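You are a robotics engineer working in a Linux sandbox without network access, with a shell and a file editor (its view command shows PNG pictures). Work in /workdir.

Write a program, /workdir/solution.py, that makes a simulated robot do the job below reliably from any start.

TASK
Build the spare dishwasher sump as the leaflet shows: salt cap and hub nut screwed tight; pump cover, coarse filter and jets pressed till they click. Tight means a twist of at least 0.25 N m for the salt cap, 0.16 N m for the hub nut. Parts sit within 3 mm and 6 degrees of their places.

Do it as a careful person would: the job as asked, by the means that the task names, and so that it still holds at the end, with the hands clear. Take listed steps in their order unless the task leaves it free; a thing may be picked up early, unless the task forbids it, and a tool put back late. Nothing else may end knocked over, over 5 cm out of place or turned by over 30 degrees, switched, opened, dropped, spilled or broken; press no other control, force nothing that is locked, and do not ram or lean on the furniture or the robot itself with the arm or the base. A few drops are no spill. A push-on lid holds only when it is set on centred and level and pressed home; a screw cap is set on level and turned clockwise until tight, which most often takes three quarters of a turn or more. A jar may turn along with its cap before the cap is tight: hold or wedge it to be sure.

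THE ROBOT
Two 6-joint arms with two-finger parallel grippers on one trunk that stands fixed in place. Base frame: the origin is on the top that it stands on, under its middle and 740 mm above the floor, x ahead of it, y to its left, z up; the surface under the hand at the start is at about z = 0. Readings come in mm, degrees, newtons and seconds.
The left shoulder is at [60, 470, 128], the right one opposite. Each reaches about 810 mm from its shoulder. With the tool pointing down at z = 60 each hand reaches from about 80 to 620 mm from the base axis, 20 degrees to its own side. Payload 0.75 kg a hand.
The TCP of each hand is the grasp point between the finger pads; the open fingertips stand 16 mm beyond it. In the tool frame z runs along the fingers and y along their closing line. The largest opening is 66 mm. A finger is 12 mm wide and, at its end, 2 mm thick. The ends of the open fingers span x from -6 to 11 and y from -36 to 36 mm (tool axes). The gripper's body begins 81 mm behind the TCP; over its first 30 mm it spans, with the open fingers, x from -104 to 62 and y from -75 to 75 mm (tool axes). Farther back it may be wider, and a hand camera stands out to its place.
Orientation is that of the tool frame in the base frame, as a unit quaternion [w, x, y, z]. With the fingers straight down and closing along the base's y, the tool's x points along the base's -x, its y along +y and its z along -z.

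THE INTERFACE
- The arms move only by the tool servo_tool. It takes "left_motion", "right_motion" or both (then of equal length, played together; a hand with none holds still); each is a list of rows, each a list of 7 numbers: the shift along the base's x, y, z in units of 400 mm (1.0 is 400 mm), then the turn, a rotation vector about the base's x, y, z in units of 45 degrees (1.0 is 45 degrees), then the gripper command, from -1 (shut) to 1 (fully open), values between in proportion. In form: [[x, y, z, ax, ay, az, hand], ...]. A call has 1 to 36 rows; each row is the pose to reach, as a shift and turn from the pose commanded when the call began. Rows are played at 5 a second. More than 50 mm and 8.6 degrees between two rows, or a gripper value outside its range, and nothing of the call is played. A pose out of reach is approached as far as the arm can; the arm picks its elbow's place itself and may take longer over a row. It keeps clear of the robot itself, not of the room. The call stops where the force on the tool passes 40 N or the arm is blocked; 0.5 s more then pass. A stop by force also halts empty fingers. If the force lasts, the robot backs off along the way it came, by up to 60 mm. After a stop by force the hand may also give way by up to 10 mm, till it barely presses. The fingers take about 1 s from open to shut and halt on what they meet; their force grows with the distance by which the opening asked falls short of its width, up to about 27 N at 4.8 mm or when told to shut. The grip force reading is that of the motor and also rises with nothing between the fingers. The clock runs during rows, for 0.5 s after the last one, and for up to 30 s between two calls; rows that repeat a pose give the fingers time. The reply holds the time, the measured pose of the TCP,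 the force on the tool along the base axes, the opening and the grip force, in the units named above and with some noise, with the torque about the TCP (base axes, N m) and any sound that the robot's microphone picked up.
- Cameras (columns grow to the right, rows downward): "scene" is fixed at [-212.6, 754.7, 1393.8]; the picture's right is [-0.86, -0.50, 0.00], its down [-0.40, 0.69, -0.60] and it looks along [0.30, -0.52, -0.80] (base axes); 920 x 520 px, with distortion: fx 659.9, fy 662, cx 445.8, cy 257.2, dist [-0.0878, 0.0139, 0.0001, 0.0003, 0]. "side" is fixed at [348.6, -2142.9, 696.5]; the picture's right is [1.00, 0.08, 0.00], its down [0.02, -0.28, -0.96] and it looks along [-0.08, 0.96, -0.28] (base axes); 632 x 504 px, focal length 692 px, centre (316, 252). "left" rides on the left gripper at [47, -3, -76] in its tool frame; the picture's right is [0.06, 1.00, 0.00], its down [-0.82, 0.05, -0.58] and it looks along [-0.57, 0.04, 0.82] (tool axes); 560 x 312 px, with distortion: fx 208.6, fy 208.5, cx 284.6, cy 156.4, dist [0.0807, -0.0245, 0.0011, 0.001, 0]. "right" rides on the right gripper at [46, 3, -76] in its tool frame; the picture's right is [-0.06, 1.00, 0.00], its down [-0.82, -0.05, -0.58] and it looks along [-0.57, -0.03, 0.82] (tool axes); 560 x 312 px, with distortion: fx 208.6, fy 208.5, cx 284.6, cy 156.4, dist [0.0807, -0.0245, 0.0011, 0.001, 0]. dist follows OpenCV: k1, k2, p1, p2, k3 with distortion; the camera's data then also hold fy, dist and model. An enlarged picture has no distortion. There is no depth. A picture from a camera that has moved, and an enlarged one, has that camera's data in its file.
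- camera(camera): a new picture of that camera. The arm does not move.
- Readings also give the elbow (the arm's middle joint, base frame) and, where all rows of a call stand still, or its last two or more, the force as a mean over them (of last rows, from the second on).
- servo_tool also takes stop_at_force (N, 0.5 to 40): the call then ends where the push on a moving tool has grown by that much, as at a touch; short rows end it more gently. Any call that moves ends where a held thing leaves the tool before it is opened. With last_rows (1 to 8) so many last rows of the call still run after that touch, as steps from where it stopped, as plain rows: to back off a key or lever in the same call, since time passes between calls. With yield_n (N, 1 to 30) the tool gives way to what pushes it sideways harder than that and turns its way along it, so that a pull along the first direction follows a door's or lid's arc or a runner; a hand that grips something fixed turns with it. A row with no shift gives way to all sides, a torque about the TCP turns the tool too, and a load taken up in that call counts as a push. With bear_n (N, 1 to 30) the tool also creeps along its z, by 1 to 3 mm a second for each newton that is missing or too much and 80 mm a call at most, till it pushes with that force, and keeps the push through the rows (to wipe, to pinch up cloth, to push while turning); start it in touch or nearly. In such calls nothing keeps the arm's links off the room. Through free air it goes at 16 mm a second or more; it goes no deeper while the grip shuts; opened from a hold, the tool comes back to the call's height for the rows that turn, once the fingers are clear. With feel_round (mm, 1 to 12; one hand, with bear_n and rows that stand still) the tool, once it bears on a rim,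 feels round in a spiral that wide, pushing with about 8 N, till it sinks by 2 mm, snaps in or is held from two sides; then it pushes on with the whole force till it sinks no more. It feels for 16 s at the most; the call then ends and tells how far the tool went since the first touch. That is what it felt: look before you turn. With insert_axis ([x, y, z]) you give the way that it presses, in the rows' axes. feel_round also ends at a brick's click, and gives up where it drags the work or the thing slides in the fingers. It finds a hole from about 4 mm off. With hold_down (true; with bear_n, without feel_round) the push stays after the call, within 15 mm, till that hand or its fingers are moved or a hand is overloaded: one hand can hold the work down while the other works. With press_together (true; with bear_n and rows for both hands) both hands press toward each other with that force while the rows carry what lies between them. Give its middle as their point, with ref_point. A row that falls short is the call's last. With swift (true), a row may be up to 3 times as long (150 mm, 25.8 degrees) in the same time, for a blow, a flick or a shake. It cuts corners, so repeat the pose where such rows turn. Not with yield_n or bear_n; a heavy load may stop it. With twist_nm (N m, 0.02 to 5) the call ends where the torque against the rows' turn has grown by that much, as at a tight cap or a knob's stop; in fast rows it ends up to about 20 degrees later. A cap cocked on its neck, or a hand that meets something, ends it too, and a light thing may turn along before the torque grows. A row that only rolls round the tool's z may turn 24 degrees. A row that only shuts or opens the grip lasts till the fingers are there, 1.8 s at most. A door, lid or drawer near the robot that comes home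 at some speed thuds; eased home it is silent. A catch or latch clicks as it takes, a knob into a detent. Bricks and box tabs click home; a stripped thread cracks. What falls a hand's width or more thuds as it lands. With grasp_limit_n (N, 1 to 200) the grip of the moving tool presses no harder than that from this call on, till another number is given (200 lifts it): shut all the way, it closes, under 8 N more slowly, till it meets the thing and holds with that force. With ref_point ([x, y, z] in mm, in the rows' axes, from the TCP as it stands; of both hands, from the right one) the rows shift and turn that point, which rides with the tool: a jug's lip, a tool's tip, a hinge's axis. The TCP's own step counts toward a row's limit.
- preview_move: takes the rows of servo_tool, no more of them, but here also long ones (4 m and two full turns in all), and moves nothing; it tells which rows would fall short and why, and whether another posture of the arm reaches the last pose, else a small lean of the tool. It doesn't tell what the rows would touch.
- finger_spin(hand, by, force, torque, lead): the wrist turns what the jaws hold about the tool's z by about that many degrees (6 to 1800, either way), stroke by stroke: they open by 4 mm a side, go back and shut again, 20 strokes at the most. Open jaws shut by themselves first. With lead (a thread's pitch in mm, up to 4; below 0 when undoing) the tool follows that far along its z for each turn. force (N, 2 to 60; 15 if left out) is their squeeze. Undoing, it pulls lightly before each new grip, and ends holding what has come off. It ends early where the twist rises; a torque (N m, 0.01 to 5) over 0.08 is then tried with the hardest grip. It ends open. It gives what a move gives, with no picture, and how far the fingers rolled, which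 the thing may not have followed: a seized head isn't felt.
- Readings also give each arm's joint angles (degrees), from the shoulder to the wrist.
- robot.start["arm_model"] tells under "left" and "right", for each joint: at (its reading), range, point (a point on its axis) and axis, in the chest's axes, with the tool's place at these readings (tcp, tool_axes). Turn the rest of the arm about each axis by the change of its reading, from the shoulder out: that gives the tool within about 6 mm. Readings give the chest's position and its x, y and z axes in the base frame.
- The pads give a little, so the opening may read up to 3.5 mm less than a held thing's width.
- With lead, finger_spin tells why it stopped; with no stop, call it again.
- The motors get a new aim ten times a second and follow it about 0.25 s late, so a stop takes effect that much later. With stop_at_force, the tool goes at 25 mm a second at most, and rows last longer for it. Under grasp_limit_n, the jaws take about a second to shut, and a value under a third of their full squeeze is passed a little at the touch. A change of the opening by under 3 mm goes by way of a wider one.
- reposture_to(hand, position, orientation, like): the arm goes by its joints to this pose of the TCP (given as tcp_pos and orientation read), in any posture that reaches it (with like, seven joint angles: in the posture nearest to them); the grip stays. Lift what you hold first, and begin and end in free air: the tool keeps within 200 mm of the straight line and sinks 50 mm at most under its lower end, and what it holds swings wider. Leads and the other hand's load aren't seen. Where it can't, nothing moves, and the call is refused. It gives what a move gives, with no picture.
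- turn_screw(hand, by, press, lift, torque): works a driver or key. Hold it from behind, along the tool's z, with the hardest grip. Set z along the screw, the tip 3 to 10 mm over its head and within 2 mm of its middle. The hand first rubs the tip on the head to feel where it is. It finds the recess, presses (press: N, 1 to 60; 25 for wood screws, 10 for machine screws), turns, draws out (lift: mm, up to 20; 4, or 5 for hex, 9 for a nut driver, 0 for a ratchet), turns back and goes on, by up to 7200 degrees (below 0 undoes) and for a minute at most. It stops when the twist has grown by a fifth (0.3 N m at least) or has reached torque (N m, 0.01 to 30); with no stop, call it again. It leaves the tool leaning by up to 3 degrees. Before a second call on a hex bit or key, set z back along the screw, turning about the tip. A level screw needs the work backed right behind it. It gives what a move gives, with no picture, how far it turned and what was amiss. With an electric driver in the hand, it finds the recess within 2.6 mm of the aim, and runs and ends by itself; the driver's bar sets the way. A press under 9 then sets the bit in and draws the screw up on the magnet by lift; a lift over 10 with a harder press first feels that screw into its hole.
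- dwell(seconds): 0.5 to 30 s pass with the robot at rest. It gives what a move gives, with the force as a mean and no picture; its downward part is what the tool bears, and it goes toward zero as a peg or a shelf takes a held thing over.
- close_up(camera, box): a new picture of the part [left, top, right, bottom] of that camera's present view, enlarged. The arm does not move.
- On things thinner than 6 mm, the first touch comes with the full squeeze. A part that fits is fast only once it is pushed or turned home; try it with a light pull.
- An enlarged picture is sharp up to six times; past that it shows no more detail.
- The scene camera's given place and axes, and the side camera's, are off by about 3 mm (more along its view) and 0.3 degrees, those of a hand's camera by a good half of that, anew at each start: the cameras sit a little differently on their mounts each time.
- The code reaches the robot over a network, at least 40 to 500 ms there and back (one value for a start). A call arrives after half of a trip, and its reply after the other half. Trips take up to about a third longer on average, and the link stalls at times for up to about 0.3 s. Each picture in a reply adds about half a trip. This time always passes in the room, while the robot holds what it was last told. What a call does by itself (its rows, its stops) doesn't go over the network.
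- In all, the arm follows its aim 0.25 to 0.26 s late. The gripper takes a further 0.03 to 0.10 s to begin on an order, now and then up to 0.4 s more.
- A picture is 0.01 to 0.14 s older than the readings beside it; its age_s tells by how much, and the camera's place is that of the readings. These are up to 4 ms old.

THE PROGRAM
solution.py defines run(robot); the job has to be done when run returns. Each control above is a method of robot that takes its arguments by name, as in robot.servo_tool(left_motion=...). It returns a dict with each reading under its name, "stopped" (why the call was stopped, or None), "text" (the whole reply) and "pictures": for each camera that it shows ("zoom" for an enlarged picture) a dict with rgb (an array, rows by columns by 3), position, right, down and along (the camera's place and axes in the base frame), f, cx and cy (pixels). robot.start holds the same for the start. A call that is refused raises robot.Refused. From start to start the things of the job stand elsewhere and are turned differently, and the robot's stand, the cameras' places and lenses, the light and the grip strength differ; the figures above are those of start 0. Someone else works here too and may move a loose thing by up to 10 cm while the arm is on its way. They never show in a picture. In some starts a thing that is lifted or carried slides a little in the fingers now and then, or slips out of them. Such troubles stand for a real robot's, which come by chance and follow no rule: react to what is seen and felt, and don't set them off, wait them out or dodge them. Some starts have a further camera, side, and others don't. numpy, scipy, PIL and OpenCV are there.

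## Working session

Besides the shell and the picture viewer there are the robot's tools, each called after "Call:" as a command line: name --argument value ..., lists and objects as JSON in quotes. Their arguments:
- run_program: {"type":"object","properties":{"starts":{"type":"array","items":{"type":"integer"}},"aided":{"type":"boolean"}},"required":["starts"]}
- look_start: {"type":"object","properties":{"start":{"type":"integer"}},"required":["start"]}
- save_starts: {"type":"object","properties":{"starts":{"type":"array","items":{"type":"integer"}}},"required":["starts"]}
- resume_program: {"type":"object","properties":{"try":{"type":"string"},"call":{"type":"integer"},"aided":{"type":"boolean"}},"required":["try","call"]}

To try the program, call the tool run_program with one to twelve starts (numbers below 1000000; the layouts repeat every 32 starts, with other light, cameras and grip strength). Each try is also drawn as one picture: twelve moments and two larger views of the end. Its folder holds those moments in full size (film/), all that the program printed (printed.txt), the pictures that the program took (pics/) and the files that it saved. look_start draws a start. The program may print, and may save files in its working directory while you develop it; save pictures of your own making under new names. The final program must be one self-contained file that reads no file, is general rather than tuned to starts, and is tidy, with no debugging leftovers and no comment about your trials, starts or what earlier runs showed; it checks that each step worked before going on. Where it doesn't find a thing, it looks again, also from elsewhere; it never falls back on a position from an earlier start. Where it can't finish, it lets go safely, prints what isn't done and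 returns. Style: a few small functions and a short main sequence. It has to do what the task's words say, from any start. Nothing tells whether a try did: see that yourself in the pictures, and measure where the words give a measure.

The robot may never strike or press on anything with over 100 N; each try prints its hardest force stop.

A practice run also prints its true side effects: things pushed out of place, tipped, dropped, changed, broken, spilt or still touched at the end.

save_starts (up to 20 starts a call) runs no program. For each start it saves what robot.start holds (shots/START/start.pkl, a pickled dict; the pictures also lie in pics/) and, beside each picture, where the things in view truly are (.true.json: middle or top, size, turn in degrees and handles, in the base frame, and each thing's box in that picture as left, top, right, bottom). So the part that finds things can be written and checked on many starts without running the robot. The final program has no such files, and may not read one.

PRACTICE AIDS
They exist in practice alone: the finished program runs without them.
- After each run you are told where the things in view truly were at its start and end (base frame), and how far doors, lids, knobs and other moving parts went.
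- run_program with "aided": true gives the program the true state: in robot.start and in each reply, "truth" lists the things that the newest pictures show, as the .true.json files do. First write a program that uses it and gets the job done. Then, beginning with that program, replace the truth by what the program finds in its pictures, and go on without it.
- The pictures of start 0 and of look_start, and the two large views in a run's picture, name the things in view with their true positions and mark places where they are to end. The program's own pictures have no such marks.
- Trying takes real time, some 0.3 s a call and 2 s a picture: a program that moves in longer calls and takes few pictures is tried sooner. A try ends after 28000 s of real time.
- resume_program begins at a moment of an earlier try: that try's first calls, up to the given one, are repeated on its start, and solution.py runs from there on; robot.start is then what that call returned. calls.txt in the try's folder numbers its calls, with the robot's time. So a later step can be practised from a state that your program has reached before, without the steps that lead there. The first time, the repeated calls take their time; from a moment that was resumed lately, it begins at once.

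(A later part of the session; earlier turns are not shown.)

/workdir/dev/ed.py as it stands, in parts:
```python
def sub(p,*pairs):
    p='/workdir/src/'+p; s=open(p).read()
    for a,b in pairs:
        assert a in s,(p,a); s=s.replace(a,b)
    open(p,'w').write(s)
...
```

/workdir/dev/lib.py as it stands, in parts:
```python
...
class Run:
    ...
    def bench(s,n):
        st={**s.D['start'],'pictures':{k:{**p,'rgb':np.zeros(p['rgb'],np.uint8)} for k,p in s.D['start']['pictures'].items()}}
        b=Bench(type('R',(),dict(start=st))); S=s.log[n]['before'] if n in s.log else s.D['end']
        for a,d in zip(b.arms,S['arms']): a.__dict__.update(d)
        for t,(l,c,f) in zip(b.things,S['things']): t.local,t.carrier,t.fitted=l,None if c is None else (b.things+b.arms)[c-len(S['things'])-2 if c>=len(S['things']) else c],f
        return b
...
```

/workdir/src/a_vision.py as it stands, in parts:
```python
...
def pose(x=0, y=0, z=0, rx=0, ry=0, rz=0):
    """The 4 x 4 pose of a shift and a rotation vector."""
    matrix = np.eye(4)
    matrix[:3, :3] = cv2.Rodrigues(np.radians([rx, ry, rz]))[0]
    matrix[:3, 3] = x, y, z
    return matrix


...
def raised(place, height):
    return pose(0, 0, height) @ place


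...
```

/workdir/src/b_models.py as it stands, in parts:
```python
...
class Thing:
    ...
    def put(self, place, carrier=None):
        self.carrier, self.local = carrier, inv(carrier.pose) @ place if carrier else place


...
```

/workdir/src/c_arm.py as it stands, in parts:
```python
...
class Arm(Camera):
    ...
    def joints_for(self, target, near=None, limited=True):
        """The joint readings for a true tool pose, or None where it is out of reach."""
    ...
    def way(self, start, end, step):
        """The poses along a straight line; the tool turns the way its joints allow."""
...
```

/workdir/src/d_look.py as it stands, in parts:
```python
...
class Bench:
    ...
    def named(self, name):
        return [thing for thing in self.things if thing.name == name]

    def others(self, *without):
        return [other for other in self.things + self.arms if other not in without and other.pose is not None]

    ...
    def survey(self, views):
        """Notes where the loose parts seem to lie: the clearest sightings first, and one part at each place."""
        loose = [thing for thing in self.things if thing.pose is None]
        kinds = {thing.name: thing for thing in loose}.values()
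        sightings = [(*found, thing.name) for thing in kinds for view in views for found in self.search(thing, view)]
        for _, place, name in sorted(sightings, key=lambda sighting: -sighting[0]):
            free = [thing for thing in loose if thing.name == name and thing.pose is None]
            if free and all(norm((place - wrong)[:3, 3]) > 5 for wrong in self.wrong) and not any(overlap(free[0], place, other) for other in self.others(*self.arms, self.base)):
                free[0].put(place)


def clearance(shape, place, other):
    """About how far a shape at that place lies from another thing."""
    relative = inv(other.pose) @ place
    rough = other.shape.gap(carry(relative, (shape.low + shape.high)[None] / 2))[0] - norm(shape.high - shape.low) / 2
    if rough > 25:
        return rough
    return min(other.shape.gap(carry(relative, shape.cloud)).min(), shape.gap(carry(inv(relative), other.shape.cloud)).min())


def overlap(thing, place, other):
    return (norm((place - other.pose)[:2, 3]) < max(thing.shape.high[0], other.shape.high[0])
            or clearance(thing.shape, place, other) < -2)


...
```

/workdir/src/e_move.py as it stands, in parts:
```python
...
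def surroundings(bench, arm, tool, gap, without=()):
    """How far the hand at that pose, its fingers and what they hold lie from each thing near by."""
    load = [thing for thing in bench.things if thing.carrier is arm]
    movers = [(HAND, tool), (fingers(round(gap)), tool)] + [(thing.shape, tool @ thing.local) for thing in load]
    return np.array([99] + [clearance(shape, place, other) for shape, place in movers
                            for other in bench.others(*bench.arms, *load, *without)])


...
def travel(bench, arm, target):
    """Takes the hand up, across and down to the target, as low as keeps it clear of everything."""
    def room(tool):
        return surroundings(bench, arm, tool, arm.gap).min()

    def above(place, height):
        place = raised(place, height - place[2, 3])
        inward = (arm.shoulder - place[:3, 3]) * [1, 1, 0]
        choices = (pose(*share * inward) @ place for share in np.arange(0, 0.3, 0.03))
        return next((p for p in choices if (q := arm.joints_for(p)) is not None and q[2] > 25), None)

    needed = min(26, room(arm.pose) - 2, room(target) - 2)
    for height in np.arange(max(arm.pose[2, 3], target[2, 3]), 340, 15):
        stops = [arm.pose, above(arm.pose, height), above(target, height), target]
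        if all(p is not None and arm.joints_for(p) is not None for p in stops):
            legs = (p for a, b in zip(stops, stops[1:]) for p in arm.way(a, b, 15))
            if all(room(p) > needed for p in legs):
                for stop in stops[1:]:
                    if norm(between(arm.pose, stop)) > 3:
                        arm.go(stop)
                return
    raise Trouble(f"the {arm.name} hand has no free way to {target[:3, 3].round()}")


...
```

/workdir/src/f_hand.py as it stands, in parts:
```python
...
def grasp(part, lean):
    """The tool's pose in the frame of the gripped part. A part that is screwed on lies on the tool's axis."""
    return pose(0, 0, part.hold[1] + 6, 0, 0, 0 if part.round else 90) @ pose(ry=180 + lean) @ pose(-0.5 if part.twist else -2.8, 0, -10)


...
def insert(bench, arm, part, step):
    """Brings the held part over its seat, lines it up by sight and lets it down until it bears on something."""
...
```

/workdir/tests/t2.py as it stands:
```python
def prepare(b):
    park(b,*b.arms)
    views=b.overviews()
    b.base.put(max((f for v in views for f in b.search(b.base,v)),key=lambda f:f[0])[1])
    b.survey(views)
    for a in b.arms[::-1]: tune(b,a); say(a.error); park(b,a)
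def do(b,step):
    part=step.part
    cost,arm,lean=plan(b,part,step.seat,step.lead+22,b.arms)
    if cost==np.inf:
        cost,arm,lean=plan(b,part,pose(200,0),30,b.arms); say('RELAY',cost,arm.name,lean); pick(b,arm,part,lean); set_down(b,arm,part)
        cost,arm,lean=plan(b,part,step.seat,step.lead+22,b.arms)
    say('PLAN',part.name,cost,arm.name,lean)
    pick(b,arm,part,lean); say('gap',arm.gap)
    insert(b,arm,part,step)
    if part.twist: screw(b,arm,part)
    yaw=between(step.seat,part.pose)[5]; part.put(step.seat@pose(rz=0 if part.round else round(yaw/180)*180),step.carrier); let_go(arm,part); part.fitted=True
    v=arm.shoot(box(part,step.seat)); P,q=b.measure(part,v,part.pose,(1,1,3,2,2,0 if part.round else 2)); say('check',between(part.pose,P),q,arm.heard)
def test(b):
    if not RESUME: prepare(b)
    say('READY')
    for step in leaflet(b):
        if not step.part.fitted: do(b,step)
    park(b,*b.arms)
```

```bash
cd /workdir && cat dev/rec.py dev/mock.py dev/lib.py dev/steps.py dev/fits.py dev/ed.py mk.py; ls; ls runs 2>/dev/null | tail -20
```

```text
# ======== development harness (not part of the final program) ========
import pickle, base64, traceback, time, os, zlib
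np.set_printoptions(suppress=True, linewidth=200, precision=2)
LOG=[]; DEV={'n':0,'bench':None,'k':0,'fits':[]}
def state_of(b):
    idx=lambda c: None if c is None else (b.things+b.arms).index(c)
    return dict(arms=[{k:getattr(a,k) for k in('error','doubt','opening','joints','gap','force','heard')}|{'drags':a.drags[-8:]} for a in b.arms],
                things=[(t.local,idx(t.carrier),t.fitted) for t in b.things])
def restore(b,st):
    for a,d in zip(b.arms,st['arms']): a.__dict__.update(d)
    for t,(l,c,f) in zip(b.things,st['things']): t.local,t.carrier,t.fitted=l,None if c is None else (b.things+b.arms)[c],f
class Rec:
    def __init__(s,robot): s.r=robot; s.start=robot.start; s.Refused=robot.Refused
    def __getattr__(s,name):
        def call(**kw):
            st=state_of(DEV['bench']) if DEV['bench'] else None
            rep=getattr(s.r,name)(**kw); DEV['n']+=1
            LOG.append(dict(n=DEV['n'],name=name,kw=kw,before=st,stack=[f.name for f in traceback.extract_stack()[-8:-1]],r={k:v for k,v in rep.items() if k!='pictures'}))
            if rep.get('stopped'): say('STOPPED',rep['stopped'])
            return rep
        return call
TXT=[]
def say(*a): TXT.append('[%d] '%DEV['n']+' '.join(str(x) for x in a))
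_fit=fit
def fit(view,outline_at,place,size):
    z,r,q=_fit(view,outline_at,place,size); who=traceback.extract_stack()[-3].name
    if who!='search':
        o=outline_at(z); DEV['k']+=1
        DEV['fits'].append(dict(n=DEV['n'],who=who,q=q,z=z,T=place(z),T0=place(0*z),count=len(o),cam=view.pose))
        if DEV.get('draw',True):
            im=cv2.resize(np.clip(view.rgb[...,::-1],0,255).astype(np.uint8),None,fx=1.5,fy=1.5,interpolation=cv2.INTER_CUBIC)
            if len(o):
                for p in (view.trace(o,place(z))[0]+.5+.5j)*1.5:
                    if abs(p)<1e4: cv2.circle(im,(int(p.real*16),int(p.imag*16)),14,(255,0,255),-1,cv2.LINE_AA,4)
            cv2.putText(im,'%d %s q%.2f n%d'%(DEV['n'],who,q,len(o)),(5,20),0,.7,(0,255,255),2)
            cv2.imwrite('fit_%04d_%03d.jpg'%(DEV['n'],DEV['k']),im)
    return z,r,q
def run(robot):
    rec=Rec(robot); t0=time.process_time()
    if RESUME:
        start,st,DEV['n']=pickle.loads(zlib.decompress(base64.b64decode(RESUME)))
        for p in start['pictures'].values(): p['rgb']=np.zeros(p['rgb'],np.uint8)
        rec.start=start
    b=DEV['bench']=Bench(rec)
    if RESUME: restore(b,st)
    try: test(b)
    except Exception: e=traceback.format_exc(); say(e); print(e[-200:])
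    st0={k:v for k,v in rec.start.items() if k!='pictures'}; st0['pictures']={k:{**p,'rgb':p['rgb'].shape} for k,p in rec.start['pictures'].items()}
    pickle.dump(dict(start=st0,log=LOG,fits=DEV['fits'],end=state_of(b),n=DEV['n']),open('log.pkl','wb')); open('say.txt','w').write('\n'.join(TXT)+'\n')
    print('calls',DEV['n'],'cpu %.0f'%(time.process_time()-t0))
"""kinematic mock: catches crashes; pictures are crops of the start pictures"""
import sys,pickle,os,numpy as np,cv2
sys.path.insert(0,'/workdir'); os.makedirs('/workdir/tmp/mock',exist_ok=True); os.chdir('/workdir/tmp/mock')
import solution as S
from solution import *
class Robot:
    class Refused(Exception): pass
    def __init__(s,k):
        s.start=pickle.load(open(f'/workdir/shots/{k}/start.pkl','rb')); s.r={k:v for k,v in s.start.items()}; s.a={d:Arm(s,d) for d in('left','right')}
    def servo_tool(s,**kw):
        for d,a in s.a.items():
            if d+'_motion' in kw:
                R=np.array(kw[d+'_motion']); assert len(R)<=36; T0=a.linkage.tool(a.joints); last=T0
                for r in R:
                    T=pose(0,0,0,*r[3:6]*45)@T0; T[:3,3]=T0[:3,3]+r[:3]*400; e=between(last,T); assert norm(e[:3])<50 and norm(e[3:])<8.6,e
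                    a.joints=a.linkage.solve(T,a.joints); last=T
                q=np.zeros(7); q[a.linkage.used]=a.joints
                s.r.update({'stopped':None,d+'_tcp_pos':T[:3,3],d+'_orientation':np.roll(Rotation.from_matrix(T[:3,:3]).as_quat(),1),d+'_joint angles':q,d+'_finger_gap':33*(R[-1,6]+1) if R[-1,6]>-1 else WIDTH[0]})
        return dict(s.r)
    def finger_spin(s,**kw): return dict(s.r,text='twist')
    def camera(s,camera):
        p=dict(s.start['pictures'][camera])
        if camera in s.a: a=s.a[camera]; T=a.eye(); p.update(right=T[:3,0],down=T[:3,1],along=T[:3,2],position=T[:3,3])
        return dict(pictures={camera:p},text='')
    def close_up(s,camera,box): return dict(pictures={'zoom':s.camera(camera)['pictures'][camera]},text='')
_l=Arm.learn
Arm.learn=lambda *a:np.zeros(3)
WIDTH=[0]; _g=S.grasp
def g(part,lean): WIDTH[0]=part.hold[0]-1.5; return _g(part,lean)
S.grasp=g; _m=Bench.measure
Bench.measure=lambda s,t,v,g,*a:(g,.9) if sys._getframe(1).f_code.co_name!='search' else _m(s,t,v,g,*a)
import json
TR=json.load(open(f'/workdir/shots/{sys.argv[1]}/pics/000_scene.true.json'))['things']
def srch(s,t,v):
    L=[x for x in TR if x['name'].endswith(t.name)] or [dict(centre=c,yaw=0) for c in((409,-398),(274,-352))]
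    return [(.9,pose(*x['centre'][:2],0,0,0,x['yaw']+90)) for x in L]
Bench.search=srch
S.run(Robot(int(sys.argv[1]))); print(open('say.txt').read()[-2500:])
import sys,glob,pickle,json,time
sys.path.insert(0,'/workdir/dev')
for f in sorted(glob.glob('/workdir/src/[a-y]_*.py')): exec(compile(open(f).read(),f,'exec'))
np.set_printoptions(suppress=True,linewidth=200,precision=2)
def reading_pose(r,side):
    T=pose(*r[side+'_tcp_pos']); T[:3,:3]=Rotation.from_quat(np.roll(r[side+'_orientation'],-1)).as_matrix(); return T
def truth(s): return json.load(open(f'/workdir/shots/{s%32}/pics/000_scene.true.json'))['things']
def base_truth(s):
    t=truth(s)[0]; return pose(*t['centre'][:2],0,0,0,t['yaw']+90)@pose(1,0,0)
def overlay(view,items,k=2,crop=None):
    im=cv2.resize(np.clip(view.rgb[...,::-1],0,255).astype(np.uint8),None,fx=k,fy=k,interpolation=cv2.INTER_CUBIC)
    for o,T in items:
        for p in (view.trace(o,T)[0]+.5+.5j)*k:
            if abs(p)<1e4: cv2.circle(im,(int(p.real*16),int(p.imag*16)),14,(255,0,255),-1,cv2.LINE_AA,4)
    return im
def sheet(ims,fn,cols=3):
    h,w=max(i.shape[0] for i in ims),max(i.shape[1] for i in ims)
    ims=[cv2.copyMakeBorder(i,0,h-i.shape[0],0,w-i.shape[1],0) for i in ims]; ims+=[ims[0]*0]*(-len(ims)%cols)
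    cv2.imwrite(fn,np.vstack([np.hstack(ims[i:i+cols]) for i in range(0,len(ims),cols)]))
class Run:
    """a logged run: pic(n) -> picture dict, bench(n) -> Bench in the state before call n"""
    def __init__(s,prefix):
        s.dir=sorted(glob.glob(f'/workdir/runs/{prefix}*'))[0]; s.D=pickle.load(open(s.dir+'/log.pkl','rb')); s.log={l['n']:l for l in s.D['log']}
        F=sorted((f for f in glob.glob(s.dir+'/pics/*.png') if not f.split('/')[-1].startswith('000_')),key=lambda f:int(f.split('/')[-1].split('_')[0]))
        N=[l['n'] for l in s.D['log'] if l['name'] in('camera','close_up')]
        s.files=dict(zip(N[::-1],F[::-1]))
    def pic(s,n):
        p=json.load(open(s.files[n][:-3]+'json')); p['rgb']=cv2.imread(s.files[n])[...,::-1]; return p
    def bench(s,n):
        st={**s.D['start'],'pictures':{k:{**p,'rgb':np.zeros(p['rgb'],np.uint8)} for k,p in s.D['start']['pictures'].items()}}
        b=Bench(type('R',(),dict(start=st))); S=s.log[n]['before'] if n in s.log else s.D['end']
        for a,d in zip(b.arms,S['arms']): a.__dict__.update(d)
        for t,(l,c,f) in zip(b.things,S['things']): t.local,t.carrier,t.fitted=l,None if c is None else (b.things+b.arms)[c-len(S['things'])-2 if c>=len(S['things']) else c],f
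        return b
    def view(s,n,after=False):
        b=s.bench(n+after); v=View(s.pic(n)); a=next((a for a in b.arms if a.name==s.log[n]['kw']['camera']),None)
        if a: a.joints=a.linkage.solve(v.pose@inv(a.mount),a.joints); v.pose=a.eye()
        return b,a,v
import sys; sys.path.insert(0,'/workdir/dev')
from lib import *
R=Run(sys.argv[1]); lo,hi=int(sys.argv[2]),int(sys.argv[3])
for n in range(lo,hi+1):
    l=R.log.get(n)
    if not l: continue
    extra=' | '.join(x for x in l['r']['text'].split('\n') if not x.startswith(('left_','right_','chest','clock','left joints','right joints','stops so far')))
    if l['name'] in('camera','close_up'): print(n,l['name'],l['stack'][-3:-1]); continue
    b=R.bench(n+1); side='left' if 'left_motion' in l['kw'] or l['kw'].get('hand')=='left' else 'right'; a=b.arms[side=='left']
    held=[t for t in b.things if t.carrier is a]; T=inv(b.base.pose)@(held[0].pose if held else a.pose)
    row=np.array(l['kw'].get(side+'_motion',[[0]*7])[-1])
    print(n,l['stack'][-3][:6],side[0],np.round(row[:3]*400,1),'P' if held else 'T',np.round(T[:3,3],1),np.round(np.degrees(T[:2,2]),1),'F',l['r'][side+'_force'],l['r'][side+'_finger_gap'],extra[:150])
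import sys,glob; sys.path.insert(0,'/workdir/dev')
from lib import *
d=glob.glob(f'/workdir/runs/{sys.argv[1]}*')[0]; F=sorted(glob.glob(d+'/fit_*.jpg')+glob.glob(d+'/*/fit_*.jpg'))
lo,hi=int(sys.argv[2]),int(sys.argv[3]); F=[f for f in F if lo<=int(f.split('fit_')[1][:4])<=hi]
k=float(sys.argv[4]) if len(sys.argv)>4 else .66
print(len(F)); sheet([cv2.resize(cv2.imread(f),None,fx=k,fy=k,interpolation=cv2.INTER_AREA) for f in F[:24]],'/workdir/tmp/a.png',int(1700/(840*k)))
def sub(p,*pairs):
    p='/workdir/src/'+p; s=open(p).read()
    for a,b in pairs:
        assert a in s,(p,a); s=s.replace(a,b)
    open(p,'w').write(s)
def cut(p,a,b,new):
    p='/workdir/src/'+p; s=open(p).read(); i=s.index(a); j=s.index(b,i) if b else len(s); open(p,'w').write(s[:i]+new+s[j:])
"""mk.py [test.py [run_dir call]] -> solution.py"""
import sys,glob,pickle,base64,zlib
core=''.join(open(f).read() for f in sorted(glob.glob('/workdir/src/[a-z]_*.py')))
if len(sys.argv)>1:
    res=None
    if len(sys.argv)>2:
        D=pickle.load(open(glob.glob(f'/workdir/runs/{sys.argv[2]}*/log.pkl')[0],'rb')); n=int(sys.argv[3])
        st=next((l['before'] for l in D['log'] if l['n']==n+1),D['end'])
        res=base64.b64encode(zlib.compress(pickle.dumps((D['start'],st,n)))).decode()
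    core+=open('/workdir/dev/rec.py').read()+f'\nRESUME={res!r}\n'+open(sys.argv[1]).read()
compile(core,'solution.py','exec'); open('/workdir/solution.py','w').write(core)
dev
mk.py
pics
runs
shots
solution.py
src
start0
tests
tmp
005_start27
006_start11
006_start12
006_start19
006_start24
006_start30
007_start1
007_start12
007_start2
008_start1
008_start12
009_start12
010_start12
011_start12
011_start24
011_start3
012_start12
012_start3
013_start12
014_start12
```

```bash
cd /workdir && python - <<'E'
import sys; sys.path.insert(0,'dev')
from ed import *
sub('d_look.py',("""            if free and all(norm((place - wrong)[:3, 3]) > 5 for wrong in self.wrong) and not any(overlap(free[0], place, other) for other in self.others(*self.arms, self.base)):
                free[0].put(place)
""","""            lying = [other for other in self.others(*self.arms) if not other.fitted]
            if free and all(norm((place - wrong)[:3, 3]) > 5 for wrong in self.wrong):
                if not any(overlap(free[0], place, other) for other in lying):
                    free[0].put(place)
"""))
E
python mk.py tests/t2.py && time python dev/mock.py 12
```

```text
/workdir/solution.py", line 653, in travel
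    raise Trouble(f"the {arm.name} hand has no free way to {target[:3, 3].round()}")
solution.Trouble: the right hand has no free way to [ 440. -327.   73.]

calls 219 cpu 18
[18] [0. 0. 0. 0. 0. 0. 0. 0. 0. 0. 0. 0. 0. 0. 0. 0. 0. 0.]
[31] [0. 0. 0. 0. 0. 0. 0. 0. 0. 0. 0. 0. 0. 0. 0. 0. 0. 0.]
[33] READY
[33] PLAN pump impeller 28.474098455094236 right 0
[47] gap 13.5
[51] hold pump impeller [ 0.  0.  0. -0.  0.  0.] [0.9, 0.9]
[64] seated pump impeller [-0. -0. -6.  0.  0.  0.] 0.0 
[67] check [0. 0. 0. 0. 0. 0.] 0.9 
[67] PLAN pump cover 10.216537779507584 right 0
[82] gap 20.5
[86] hold pump cover [ 0.  0. -0. -0.  0.  0.] [0.9, 0.9]
[95] seated pump cover [-0. -0. -6.  0.  0. -0.] 0.0 
[98] check [0. 0. 0. 0. 0. 0.] 0.9 
[98] PLAN fine filter 5.4683066654703385 left 0
[115] gap 50.5
[119] hold fine filter [-0.  0.  0. -0.  0.  0.] [0.9, 0.9]
[135] seated fine filter [-0.  0. -6. -0.  0.  0.] 0.0 
[138] check [0. 0. 0. 0. 0. 0.] 0.9 
[138] PLAN flat sieve 10.77721839446204 left 0
[152] gap 58.5
[156] hold flat sieve [-0.  0. -0.  0. -0. -0.] [0.9, 0.9]
[169] seated flat sieve [-0.  0. -6. -0.  0. -0.] 0.0 
[172] check [0. 0. 0. 0. 0. 0.] 0.9 
[172] PLAN coarse filter 11.07964855208653 left 0
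[187] gap 38.5
[192] hold coarse filter [ 0. -0.  0.  0.  0. -0.] [0.9, 0.9]
[213] seated coarse filter [-0.  0. -6.  0. -0. -0.] 0.0 
[216] check [0. 0. 0. 0. 0. 0.] 0.9 
[216] PLAN salt seal 17.620722285947842 right 0
[219] Traceback (most recent call last):
  File "/workdir/solution.py", line 901, in run
    try: test(b)
         ~~~~^^^
  File "/workdir/solution.py", line 930, in test
    if not step.part.fitted: do(b,step)
                             ~~^^^^^^^^
  File "/workdir/solution.py", line 921, in do
    pick(b,arm,part,lean); say('gap',arm.gap)
    ~~~~^^^^^^^^^^^^^^^^^
  File "/workdir/solution.py", line 742, in pick
    travel(bench, arm, raised(part.pose @ tool, 55))
    ~~~~~~^^^^^^^^^^^^^^^^^^^^^^^^^^^^^^^^^^^^^^^^^^
  File "/workdir/solution.py", line 653, in travel
    raise Trouble(f"the {arm.name} hand has no free way to {target[:3, 3].round()}")
solution.Trouble: the right hand has no free way to [ 440. -327.   73.]


real	0m18.015s
user	0m18.006s
sys	0m0.120s
```

```bash
cd /workdir && cat > tmp/dbg.py <<'E'
import sys; sys.path.insert(0,'/workdir/dev')
from lib import *
D=pickle.load(open('/workdir/tmp/mock/log.pkl','rb'))
class R(Run):
    def __init__(s): s.D=D; s.log={l['n']:l for l in D['log']}
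b=R().bench(9999); arm=b.arms[0]; part=b.named('salt seal')[0]
target=raised(part.pose@grasp(part,0),55)
print(arm.pose,target,arm.joints,arm.joints_for(target))
def room(tool): 
    return surroundings(b, arm, tool, arm.gap).min()
print(room(arm.pose),room(target))
for h in range(73,300,15):
    p=raised(target,h-73); s=surroundings(b,arm,p,66); O=b.others(*b.arms); k=s.argmin()-1
    print(h,s.min(),k//len(O),O[k%len(O)].name,arm.joints_for(p))
E
python tmp/dbg.py
```

```text
[[  -1.      0.     -0.    289.9 ]
 [   0.      1.     -0.   -423.18]
 [   0.     -0.     -1.    270.  ]
 [   0.      0.      0.      1.  ]] [[  -0.59   -0.81    0.    439.65]
 [  -0.81    0.59    0.   -326.73]
 [  -0.      0.     -1.     73.  ]
 [   0.      0.      0.      1.  ]] [ 11.56 -22.95 104.85   0.01  98.14  11.52] [ 20.71  15.03 100.55  -0.03  64.46 -33.32]
53.726961530042416 32.77907609893052
73 32.77907609893052 0 salt cap [ 20.71  15.03 100.55  -0.03  64.46 -33.32]
88 47.77907609893052 0 salt cap [ 20.71  13.87  99.12  -0.03  67.04 -33.32]
103 27.30848020638004 1 thrust ring [ 20.71  12.83  97.55  -0.03  69.65 -33.32]
118 26.03911273780787 1 zone [ 20.71  11.91  95.84  -0.03  72.28 -33.33]
133 26.30848020638004 1 base [ 20.71  11.11  93.98  -0.03  74.94 -33.33]
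148 27.09382748684989 1 base [ 20.71  10.44  91.97  -0.03  77.63 -33.33]
163 34.50848020638003 1 base [ 20.71   9.89  89.81  -0.03  80.34 -33.33]
178 49.50848020638003 1 base [ 20.71   9.47  87.48  -0.03  83.08 -33.33]
193 56.905687362026896 0 zone [ 20.71   9.19  84.99  -0.03  85.86 -33.33]
208 64.2499873620269 0 zone [ 20.71   9.05  82.31  -0.03  88.67 -33.33]
223 71.5942873620269 0 zone [ 20.71   9.05  79.44  -0.03  91.54 -33.33]
238 78.93858736202691 0 zone [ 20.71   9.21  76.36  -0.03  94.47 -33.34]
253 86.28288736202691 0 zone [ 20.71   9.53  73.04  -0.03  97.46 -33.34]
268 93.62718736202689 0 zone [ 20.71  10.04  69.44  -0.03 100.55 -33.34]
283 99.0 -1 zone [ 20.71  10.75  65.53  -0.03 103.75 -33.34]
298 99.0 -1 zone [ 20.71  11.69  61.23  -0.03 107.11 -33.34]
```

```bash
cd /workdir && python - <<'E'
import sys; sys.path.insert(0,'dev')
from ed import *
sub('d_look.py',("if rough > 25:","if rough > 28:"))
E
python mk.py tests/t2.py && time python dev/mock.py 12 | grep -v -e hold -e check -e gap -e seated
```

```text
/workdir/solution.py", line 653, in travel
    raise Trouble(f"the {arm.name} hand has no free way to {target[:3, 3].round()}")
solution.Trouble: the right hand has no free way to [ 531. -373.   77.]

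calls 252 cpu 22
[18] [0. 0. 0. 0. 0. 0. 0. 0. 0. 0. 0. 0. 0. 0. 0. 0. 0. 0.]
[31] [0. 0. 0. 0. 0. 0. 0. 0. 0. 0. 0. 0. 0. 0. 0. 0. 0. 0.]
[33] READY
[33] PLAN pump impeller 28.474098455094236 right 0
[67] PLAN pump cover 10.216537779507584 right 0
[98] PLAN fine filter 5.4683066654703385 left 0
[138] PLAN flat sieve 10.77721839446204 left 0
[172] PLAN coarse filter 11.07964855208653 left 0
[216] PLAN salt seal 17.620722285947842 right 0
[251] PLAN salt cap 6.376314595529547 right 0
[252] Traceback (most recent call last):
  File "/workdir/solution.py", line 901, in run
    try: test(b)
         ~~~~^^^
  File "/workdir/solution.py", line 930, in test
    if not step.part.fitted: do(b,step)
                             ~~^^^^^^^^
  File "/workdir/solution.py", line 921, in do
    ~~~~^^^^^^^^^^^^^^^^^
  File "/workdir/solution.py", line 742, in pick
    travel(bench, arm, raised(part.pose @ tool, 55))
    ~~~~~~^^^^^^^^^^^^^^^^^^^^^^^^^^^^^^^^^^^^^^^^^^
  File "/workdir/solution.py", line 653, in travel
    raise Trouble(f"the {arm.name} hand has no free way to {target[:3, 3].round()}")
solution.Trouble: the right hand has no free way to [ 531. -373.   77.]


real	0m22.347s
user	0m22.404s
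sys	0m0.104s
```

```bash
cd /workdir && cat >> tmp/dbg.py <<'E'
print('----')
part=b.named('salt cap')[0]; target=raised(part.pose@grasp(part,0),55)
print(arm.pose,target,arm.joints,arm.joints_for(target),room(arm.pose),room(target))
def above(place, height):
    place = raised(place, height - place[2, 3])
    inward = (arm.shoulder - place[:3, 3]) * [1, 1, 0]
    choices = (pose(*share * inward) @ place for share in np.arange(0, 0.3, 0.03))
    return next((p for p in choices if (q := arm.joints_for(p)) is not None and q[2] > 25), None)
for height in np.arange(max(arm.pose[2, 3], target[2, 3]), 340, 15):
    stops = [arm.pose, above(arm.pose, height), above(target, height), target]
    legs=[p for a, b_ in zip(stops, stops[1:]) for p in arm.way(a, b_, 15)]
    S=np.array([surroundings(b,arm,p,66) for p in legs]); i,k=np.unravel_index(S.argmin(),S.shape); O=b.others(*b.arms); k-=1
    print(height,S.min(),k//len(O),O[k%len(O)].name,legs[i][:3,3])
E
python tmp/dbg.py | sed -n '/----/,$p'
```

```text
----
[[  -0.75   -0.66   -0.    386.38]
 [  -0.66    0.75    0.   -190.  ]
 [  -0.      0.     -1.    102.  ]
 [   0.      0.      0.      1.  ]] [[   0.19   -0.98   -0.    530.9 ]
 [  -0.98   -0.19    0.   -372.51]
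 [  -0.      0.     -1.     77.  ]
 [   0.      0.      0.      1.  ]] [40.65 17.23 91.25 -0.   71.56 -0.4 ] [ 11.73  28.13  78.87  -0.05  73.   -89.3 ] 20.90671521500215 18.944177225952053
102.00046142712665 8.132863318707166 1 zone [ 503.81 -338.29  102.  ]
117.00046142712665 11.742737360200067 1 zone [ 512.84 -349.7   117.  ]
132.00046142712665 14.499910668991419 1 zone [ 530.9  -372.51  104.5 ]
147.00046142712665 14.021106669441574 1 zone [ 530.9  -372.51  105.  ]
162.00046142712665 14.146694595817678 1 zone [ 530.9  -372.51  105.33]
177.00046142712665 14.236334032546116 1 zone [ 530.9  -372.51  105.57]
192.00046142712665 14.303494832973945 1 zone [ 530.9  -372.51  105.75]
207.00046142712665 14.355656377429895 1 zone [ 530.9  -372.51  105.89]
222.00046142712665 14.39730080764908 1 zone [ 530.9  -372.51  106.  ]
237.00046142712665 14.431271441214085 1 zone [ 530.9  -372.51  106.09]
252.00046142712665 14.45944777537761 1 zone [ 530.9  -372.51  106.17]
267.00046142712665 14.48309609134774 1 zone [ 530.9  -372.51  106.23]
282.00046142712665 14.503015577733715 1 zone [ 530.9  -372.51  106.29]
297.00046142712665 14.543335568942902 1 zone [ 529.02 -372.9   106.33]
312.00046142712665 14.578516510070386 1 zone [ 527.37 -373.24  106.38]
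327.00046142712665 14.609464279489341 1 zone [ 525.92 -373.54  106.41]
```

```bash
cd /workdir && python - <<'E'
import sys; sys.path.insert(0,'dev')
from ed import *
sub('e_move.py',("""    needed = min(26, room(arm.pose) - 2, room(target) - 2)
    for height in np.arange(max(arm.pose[2, 3], target[2, 3]), 340, 15):
""","""    least = min(5, room(arm.pose) - 3, room(target) - 3)
    for wanted, height in itertools.product((26, 13, least), np.arange(max(arm.pose[2, 3], target[2, 3]), 340, 15)):
"""),("""            legs = (p for a, b in zip(stops, stops[1:]) for p in arm.way(a, b, 15))
            if all(room(p) > needed for p in legs):
""","""            legs = zip(stops, stops[1:], (least, wanted, least))
            if all(room(p) > needed for a, b, needed in legs for p in arm.way(a, b, 15)):
"""))
E
python mk.py tests/t2.py && time python dev/mock.py 12 >/dev/null; grep -v -e hold -e check -e gap -e seated -e spray tmp/mock/say.txt
```

```text
[18] [0. 0. 0. 0. 0. 0. 0. 0. 0. 0. 0. 0. 0. 0. 0. 0. 0. 0.]
[31] [0. 0. 0. 0. 0. 0. 0. 0. 0. 0. 0. 0. 0. 0. 0. 0. 0. 0.]
[33] READY
[33] PLAN pump impeller 28.474098455094236 right 0
[68] PLAN pump cover 10.216537779507583 right 0
[100] PLAN fine filter 5.4683066654703385 left 0
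[141] PLAN flat sieve 10.777218394462041 left 0
[177] PLAN coarse filter 11.07964855208646 left 0
[223] PLAN salt seal 17.620722285947842 right 0
[259] PLAN salt cap 6.376314595529547 right 0
[292] spin [ 44.35 -94.65  64.3 ] [-0.4  0.2  0.7] ['twist']
[295] PLAN thrust ring 2.3507644416130535 right 0
[385] PLAN hub washer 19.938315790135185 right 0
[421] RELAY 0.29162588708191833 left 0
[455] PLAN hub nut 1.31125787121168 right 0
[489] spin [  0.25   0.43 132.3 ] [-0.4  0.2  0.7] ['twist']
[492] PLAN orange jet 7.3389398724814 right 0
[523] PLAN blue jet 7.719104652337284 right 0
[554] PLAN blue jet 8.74531681245585 right 0
[585] PLAN blue jet 9.384591839662011 right 0
[616] PLAN blue jet 11.790519299490139 right 0
[648] PLAN orange jet 15.292625530330541 right 12
real	0m52.886s
user	0m52.994s
sys	0m0.072s
```

```bash
cd /workdir && python mk.py tests/t2.py 014 40
```

```text
(no output)
```

Call:
resume_program --try "014_start12" --call 40

```text
start 12: the program ran to its end; ended at 690 s after 318 calls; force stops 0; side effects: none; picture: runs/015_start12/film.png
truly, at the start (base frame, mm): sump base middle [347.0, -94.0, 66.0], turned -94.0 degrees; pump impeller middle [129.0, -240.0, 14.0], turned -123.0 degrees; fine filter middle [218.0, 147.0, 25.0], turned -122.0 degrees; flat sieve middle [340.0, 209.0, 8.0], turned -71.0 degrees; salt seal middle [438.0, -329.0, 4.0], turned -96.0 degrees; thrust ring middle [308.0, -289.0, 5.0], turned -83.0 degrees; spray arm middle [203.0, -104.0, 12.0], turned -90.0 degrees; hub washer middle [366.0, -292.0, 4.0], turned -88.0 degrees; pump cover middle [209.0, -357.0, 14.0], turned -75.0 degrees; coarse filter middle [202.0, 236.0, 32.0], turned -73.0 degrees; salt cap middle [531.0, -373.0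, 10.0], turned -79.0 degrees; hub nut middle [379.0, 109.0, 10.0], turned -98.0 degrees; blue jet middle [230.0, -283.0, 8.0], turned -99.0 degrees; blue jet middle [269.0, -412.0, 8.0], turned -68.0 degrees; blue jet middle [416.0, -272.0, 8.0], turned -106.0 degrees; blue jet middle [454.0, -411.0, 8.0], turned -61.0 degrees
truly, at the end (base frame, mm): sump base middle [345.0, -94.0, 66.0], turned -95.0 degrees; fine filter middle [333.0, -7.0, 35.0], turned -128.0 degrees; flat sieve middle [334.0, -7.0, 48.0], turned -61.0 degrees; salt seal middle [382.0, -192.0, 44.0], turned 131.0 degrees; thrust ring middle [308.0, -289.0, 5.0], turned -83.0 degrees; spray arm middle [203.0, -104.0, 12.0], turned -90.0 degrees; hub washer middle [366.0, -292.0, 4.0], turned -88.0 degrees; pump cover middle [294.0, -165.0, 47.0], turned -49.0 degrees; coarse filter middle [333.0, -7.0, 46.0], turned -168.0 degrees; salt cap middle [382.0, -193.0, 60.0], turned 152.0 degrees; hub nut middle [379.0, 109.0, 10.0], turned -98.0 degrees; blue jet middle [230.0, -283.0, 8.0], turned -99.0 degrees; blue jet middle [269.0, -412.0, 8.0], turned -68.0 degrees; blue jet middle [416.0, -272.0, 8.0], turned -106.0 degrees; blue jet middle [454.0, -411.0, 8.0], turned -61.0 degrees; orange jet middle [276.0, -353.0, 8.0], turned -113.0 degrees
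 File "solution.py", line 653, in travel
    raise Trouble(f"the {arm.name} hand has no free way to {target[:3, 3].round()}")
<run_path>.Trouble: the right hand has no free way to [ 307. -274.   73.]

calls 358 cpu 36
```

```bash
cd /workdir; cat runs/015_start12/say.txt | cut -c1-420; ls runs/015_start12 | grep -v fit_
```

```text
[40] READY
[40] PLAN pump impeller 28.4952276446993 right 0
[58] gap 13.9
[63] hold pump impeller [-0.22 -0.19  3.83 -0.01  4.21 -0.05] [0.64, 0.78]
[84] seated pump impeller [-0.5   1.7  -0.09  0.73 -0.37  0.11] 4.745 
[87] check [-0.22  0.88 -0.95  0.3   0.2   0.  ] 0.7731824561142638 
[87] PLAN pump cover 9.501096374468395 right 0
[108] gap 20.2
[113] hold pump cover [ 0.39 -0.16  0.76  0.02  1.37 -0.01] [0.78, 0.79]
[123] seated pump cover [-0.3   0.45 -0.39 -0.27  0.14 -0.25] 5.305 snap
[126] check [-0.47  0.42 -1.34 -0.45  1.25 -0.  ] 0.7914535934157224 snap
[126] PLAN fine filter 5.694938274358174 left 0
[151] gap 50.3
[156] hold fine filter [ 4.28  0.19 -1.14  0.29  0.07  0.02] [0.66, 0.67]
[173] seated fine filter [-1.27 -0.02 -0.27 -0.39 -0.29 -0.04] 8.57 
[177] check [ 0.1   0.45 -0.09 -0.72 -0.37  0.  ] 0.9098260143206918 
[177] PLAN flat sieve 11.218288054059105 left 0
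[201] gap 57.9
[206] hold flat sieve [-1.1   0.28 -1.24  0.08  0.09  0.02] [0.7, 0.69]
[228] seated flat sieve [ 0.56 -0.53  0.99 -0.58  0.04  0.32] 9.645 
[232] check [ 1.17  0.47 -2.87 -1.86 -0.25  0.  ] 0.7366217560997551 
[232] PLAN coarse filter 12.484915961294915 left 0
[249] gap 39.7
[254] hold coarse filter [-2.35 -0.09 -0.12  0.15 -0.28  0.  ] [0.54, 0.52]
[273] seated coarse filter [-3.46  1.28 -0.86  0.13  0.21 -0.08] 2.235 snap
[276] check [-0.29  1.1   1.71  1.39  0.05 -0.  ] 0.4803209550251318 snap
[276] PLAN salt seal 17.64358142873349 right 0
[292] gap 54.0
[297] hold salt seal [-0.5  -0.15  1.22  0.21 -0.77 -0.  ] [0.86, 0.87]
[312] seated salt seal [ 0.19 -0.23 -1.26  0.15 -0.33 -0.01] 11.645 
[317] check [-0.07 -0.27 -2.4   1.26 -1.68  0.  ] 0.8924557045431156 
[317] PLAN salt cap 10.770359667954992 right 0
[336] gap 53.8
[341] hold salt cap [ 0.21 -0.1   0.64  0.01 -0.32 -0.  ] [0.63, 0.57]
[350] seated salt cap [ 0.01  0.02  8.06  0.28 -0.27  0.05] 8.190000000000001 
[351] spin [ 46.15 -93.34  78.33] [-6.3 -4.6 -0.3] ['fingers rolled: 360.0', 'strokes: 4']
[352] spin [ 40.43 -96.26  61.  ] [7.7 5.9 0.3] ['fingers rolled: 262.0', 'strokes: 5']
[353] STOPPED the force on the tool changed by as much as was asked; the commanded pose is now the measured one
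[353] spin [  48.95 -100.16   85.47] [-4.2 -2.8 -2. ] ['stopped: the force on the tool changed by as much as was asked; the commanded pose is now the measured one', 'fingers rolled: 181.0', 'strokes: 3']
[354] STOPPED the jaws are shut, and hold nothing
[354] spin [  48.1  -100.74   86.53] [-1.1 -2.   0.3] ['fingers rolled: 0.0', 'strokes: 0', 'stopped: the jaws are shut, and hold nothing']
[357] check [-1.21 -0.11 -3.03 -2.86  2.4  -0.  ] 0.645785714263975 
[357] PLAN thrust ring 2.2898672356489014 right 0
[358] Traceback (most recent call last):
  File "solution.py", line 901, in run
    try: test(b)
         ~~~~^^^
  File "solution.py", line 930, in test
    if not step.part.fitted: do(b,step)
                             ~~^^^^^^^^
  File "solution.py", line 921, in do
    pick(b,arm,part,lean); say('gap',arm.gap)
    ~~~~^^^^^^^^^^^^^^^^^
  File "solution.py", line 742, in pick
    travel(bench, arm, raised(part.pose @ tool, 55))
    ~~~~~~^^^^^^^^^^^^^^^^^^^^^^^^^^^^^^^^^^^^^^^^^^
  File "solution.py", line 653, in travel
    raise Trouble(f"the {arm.name} hand has no free way to {target[:3, 3].round()}")
<run_path>.Trouble: the right hand has no free way to [ 307. -274.   73.]

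calls.txt
film
film.png
log.pkl
pics
printed.txt
say.txt
solution.py
```

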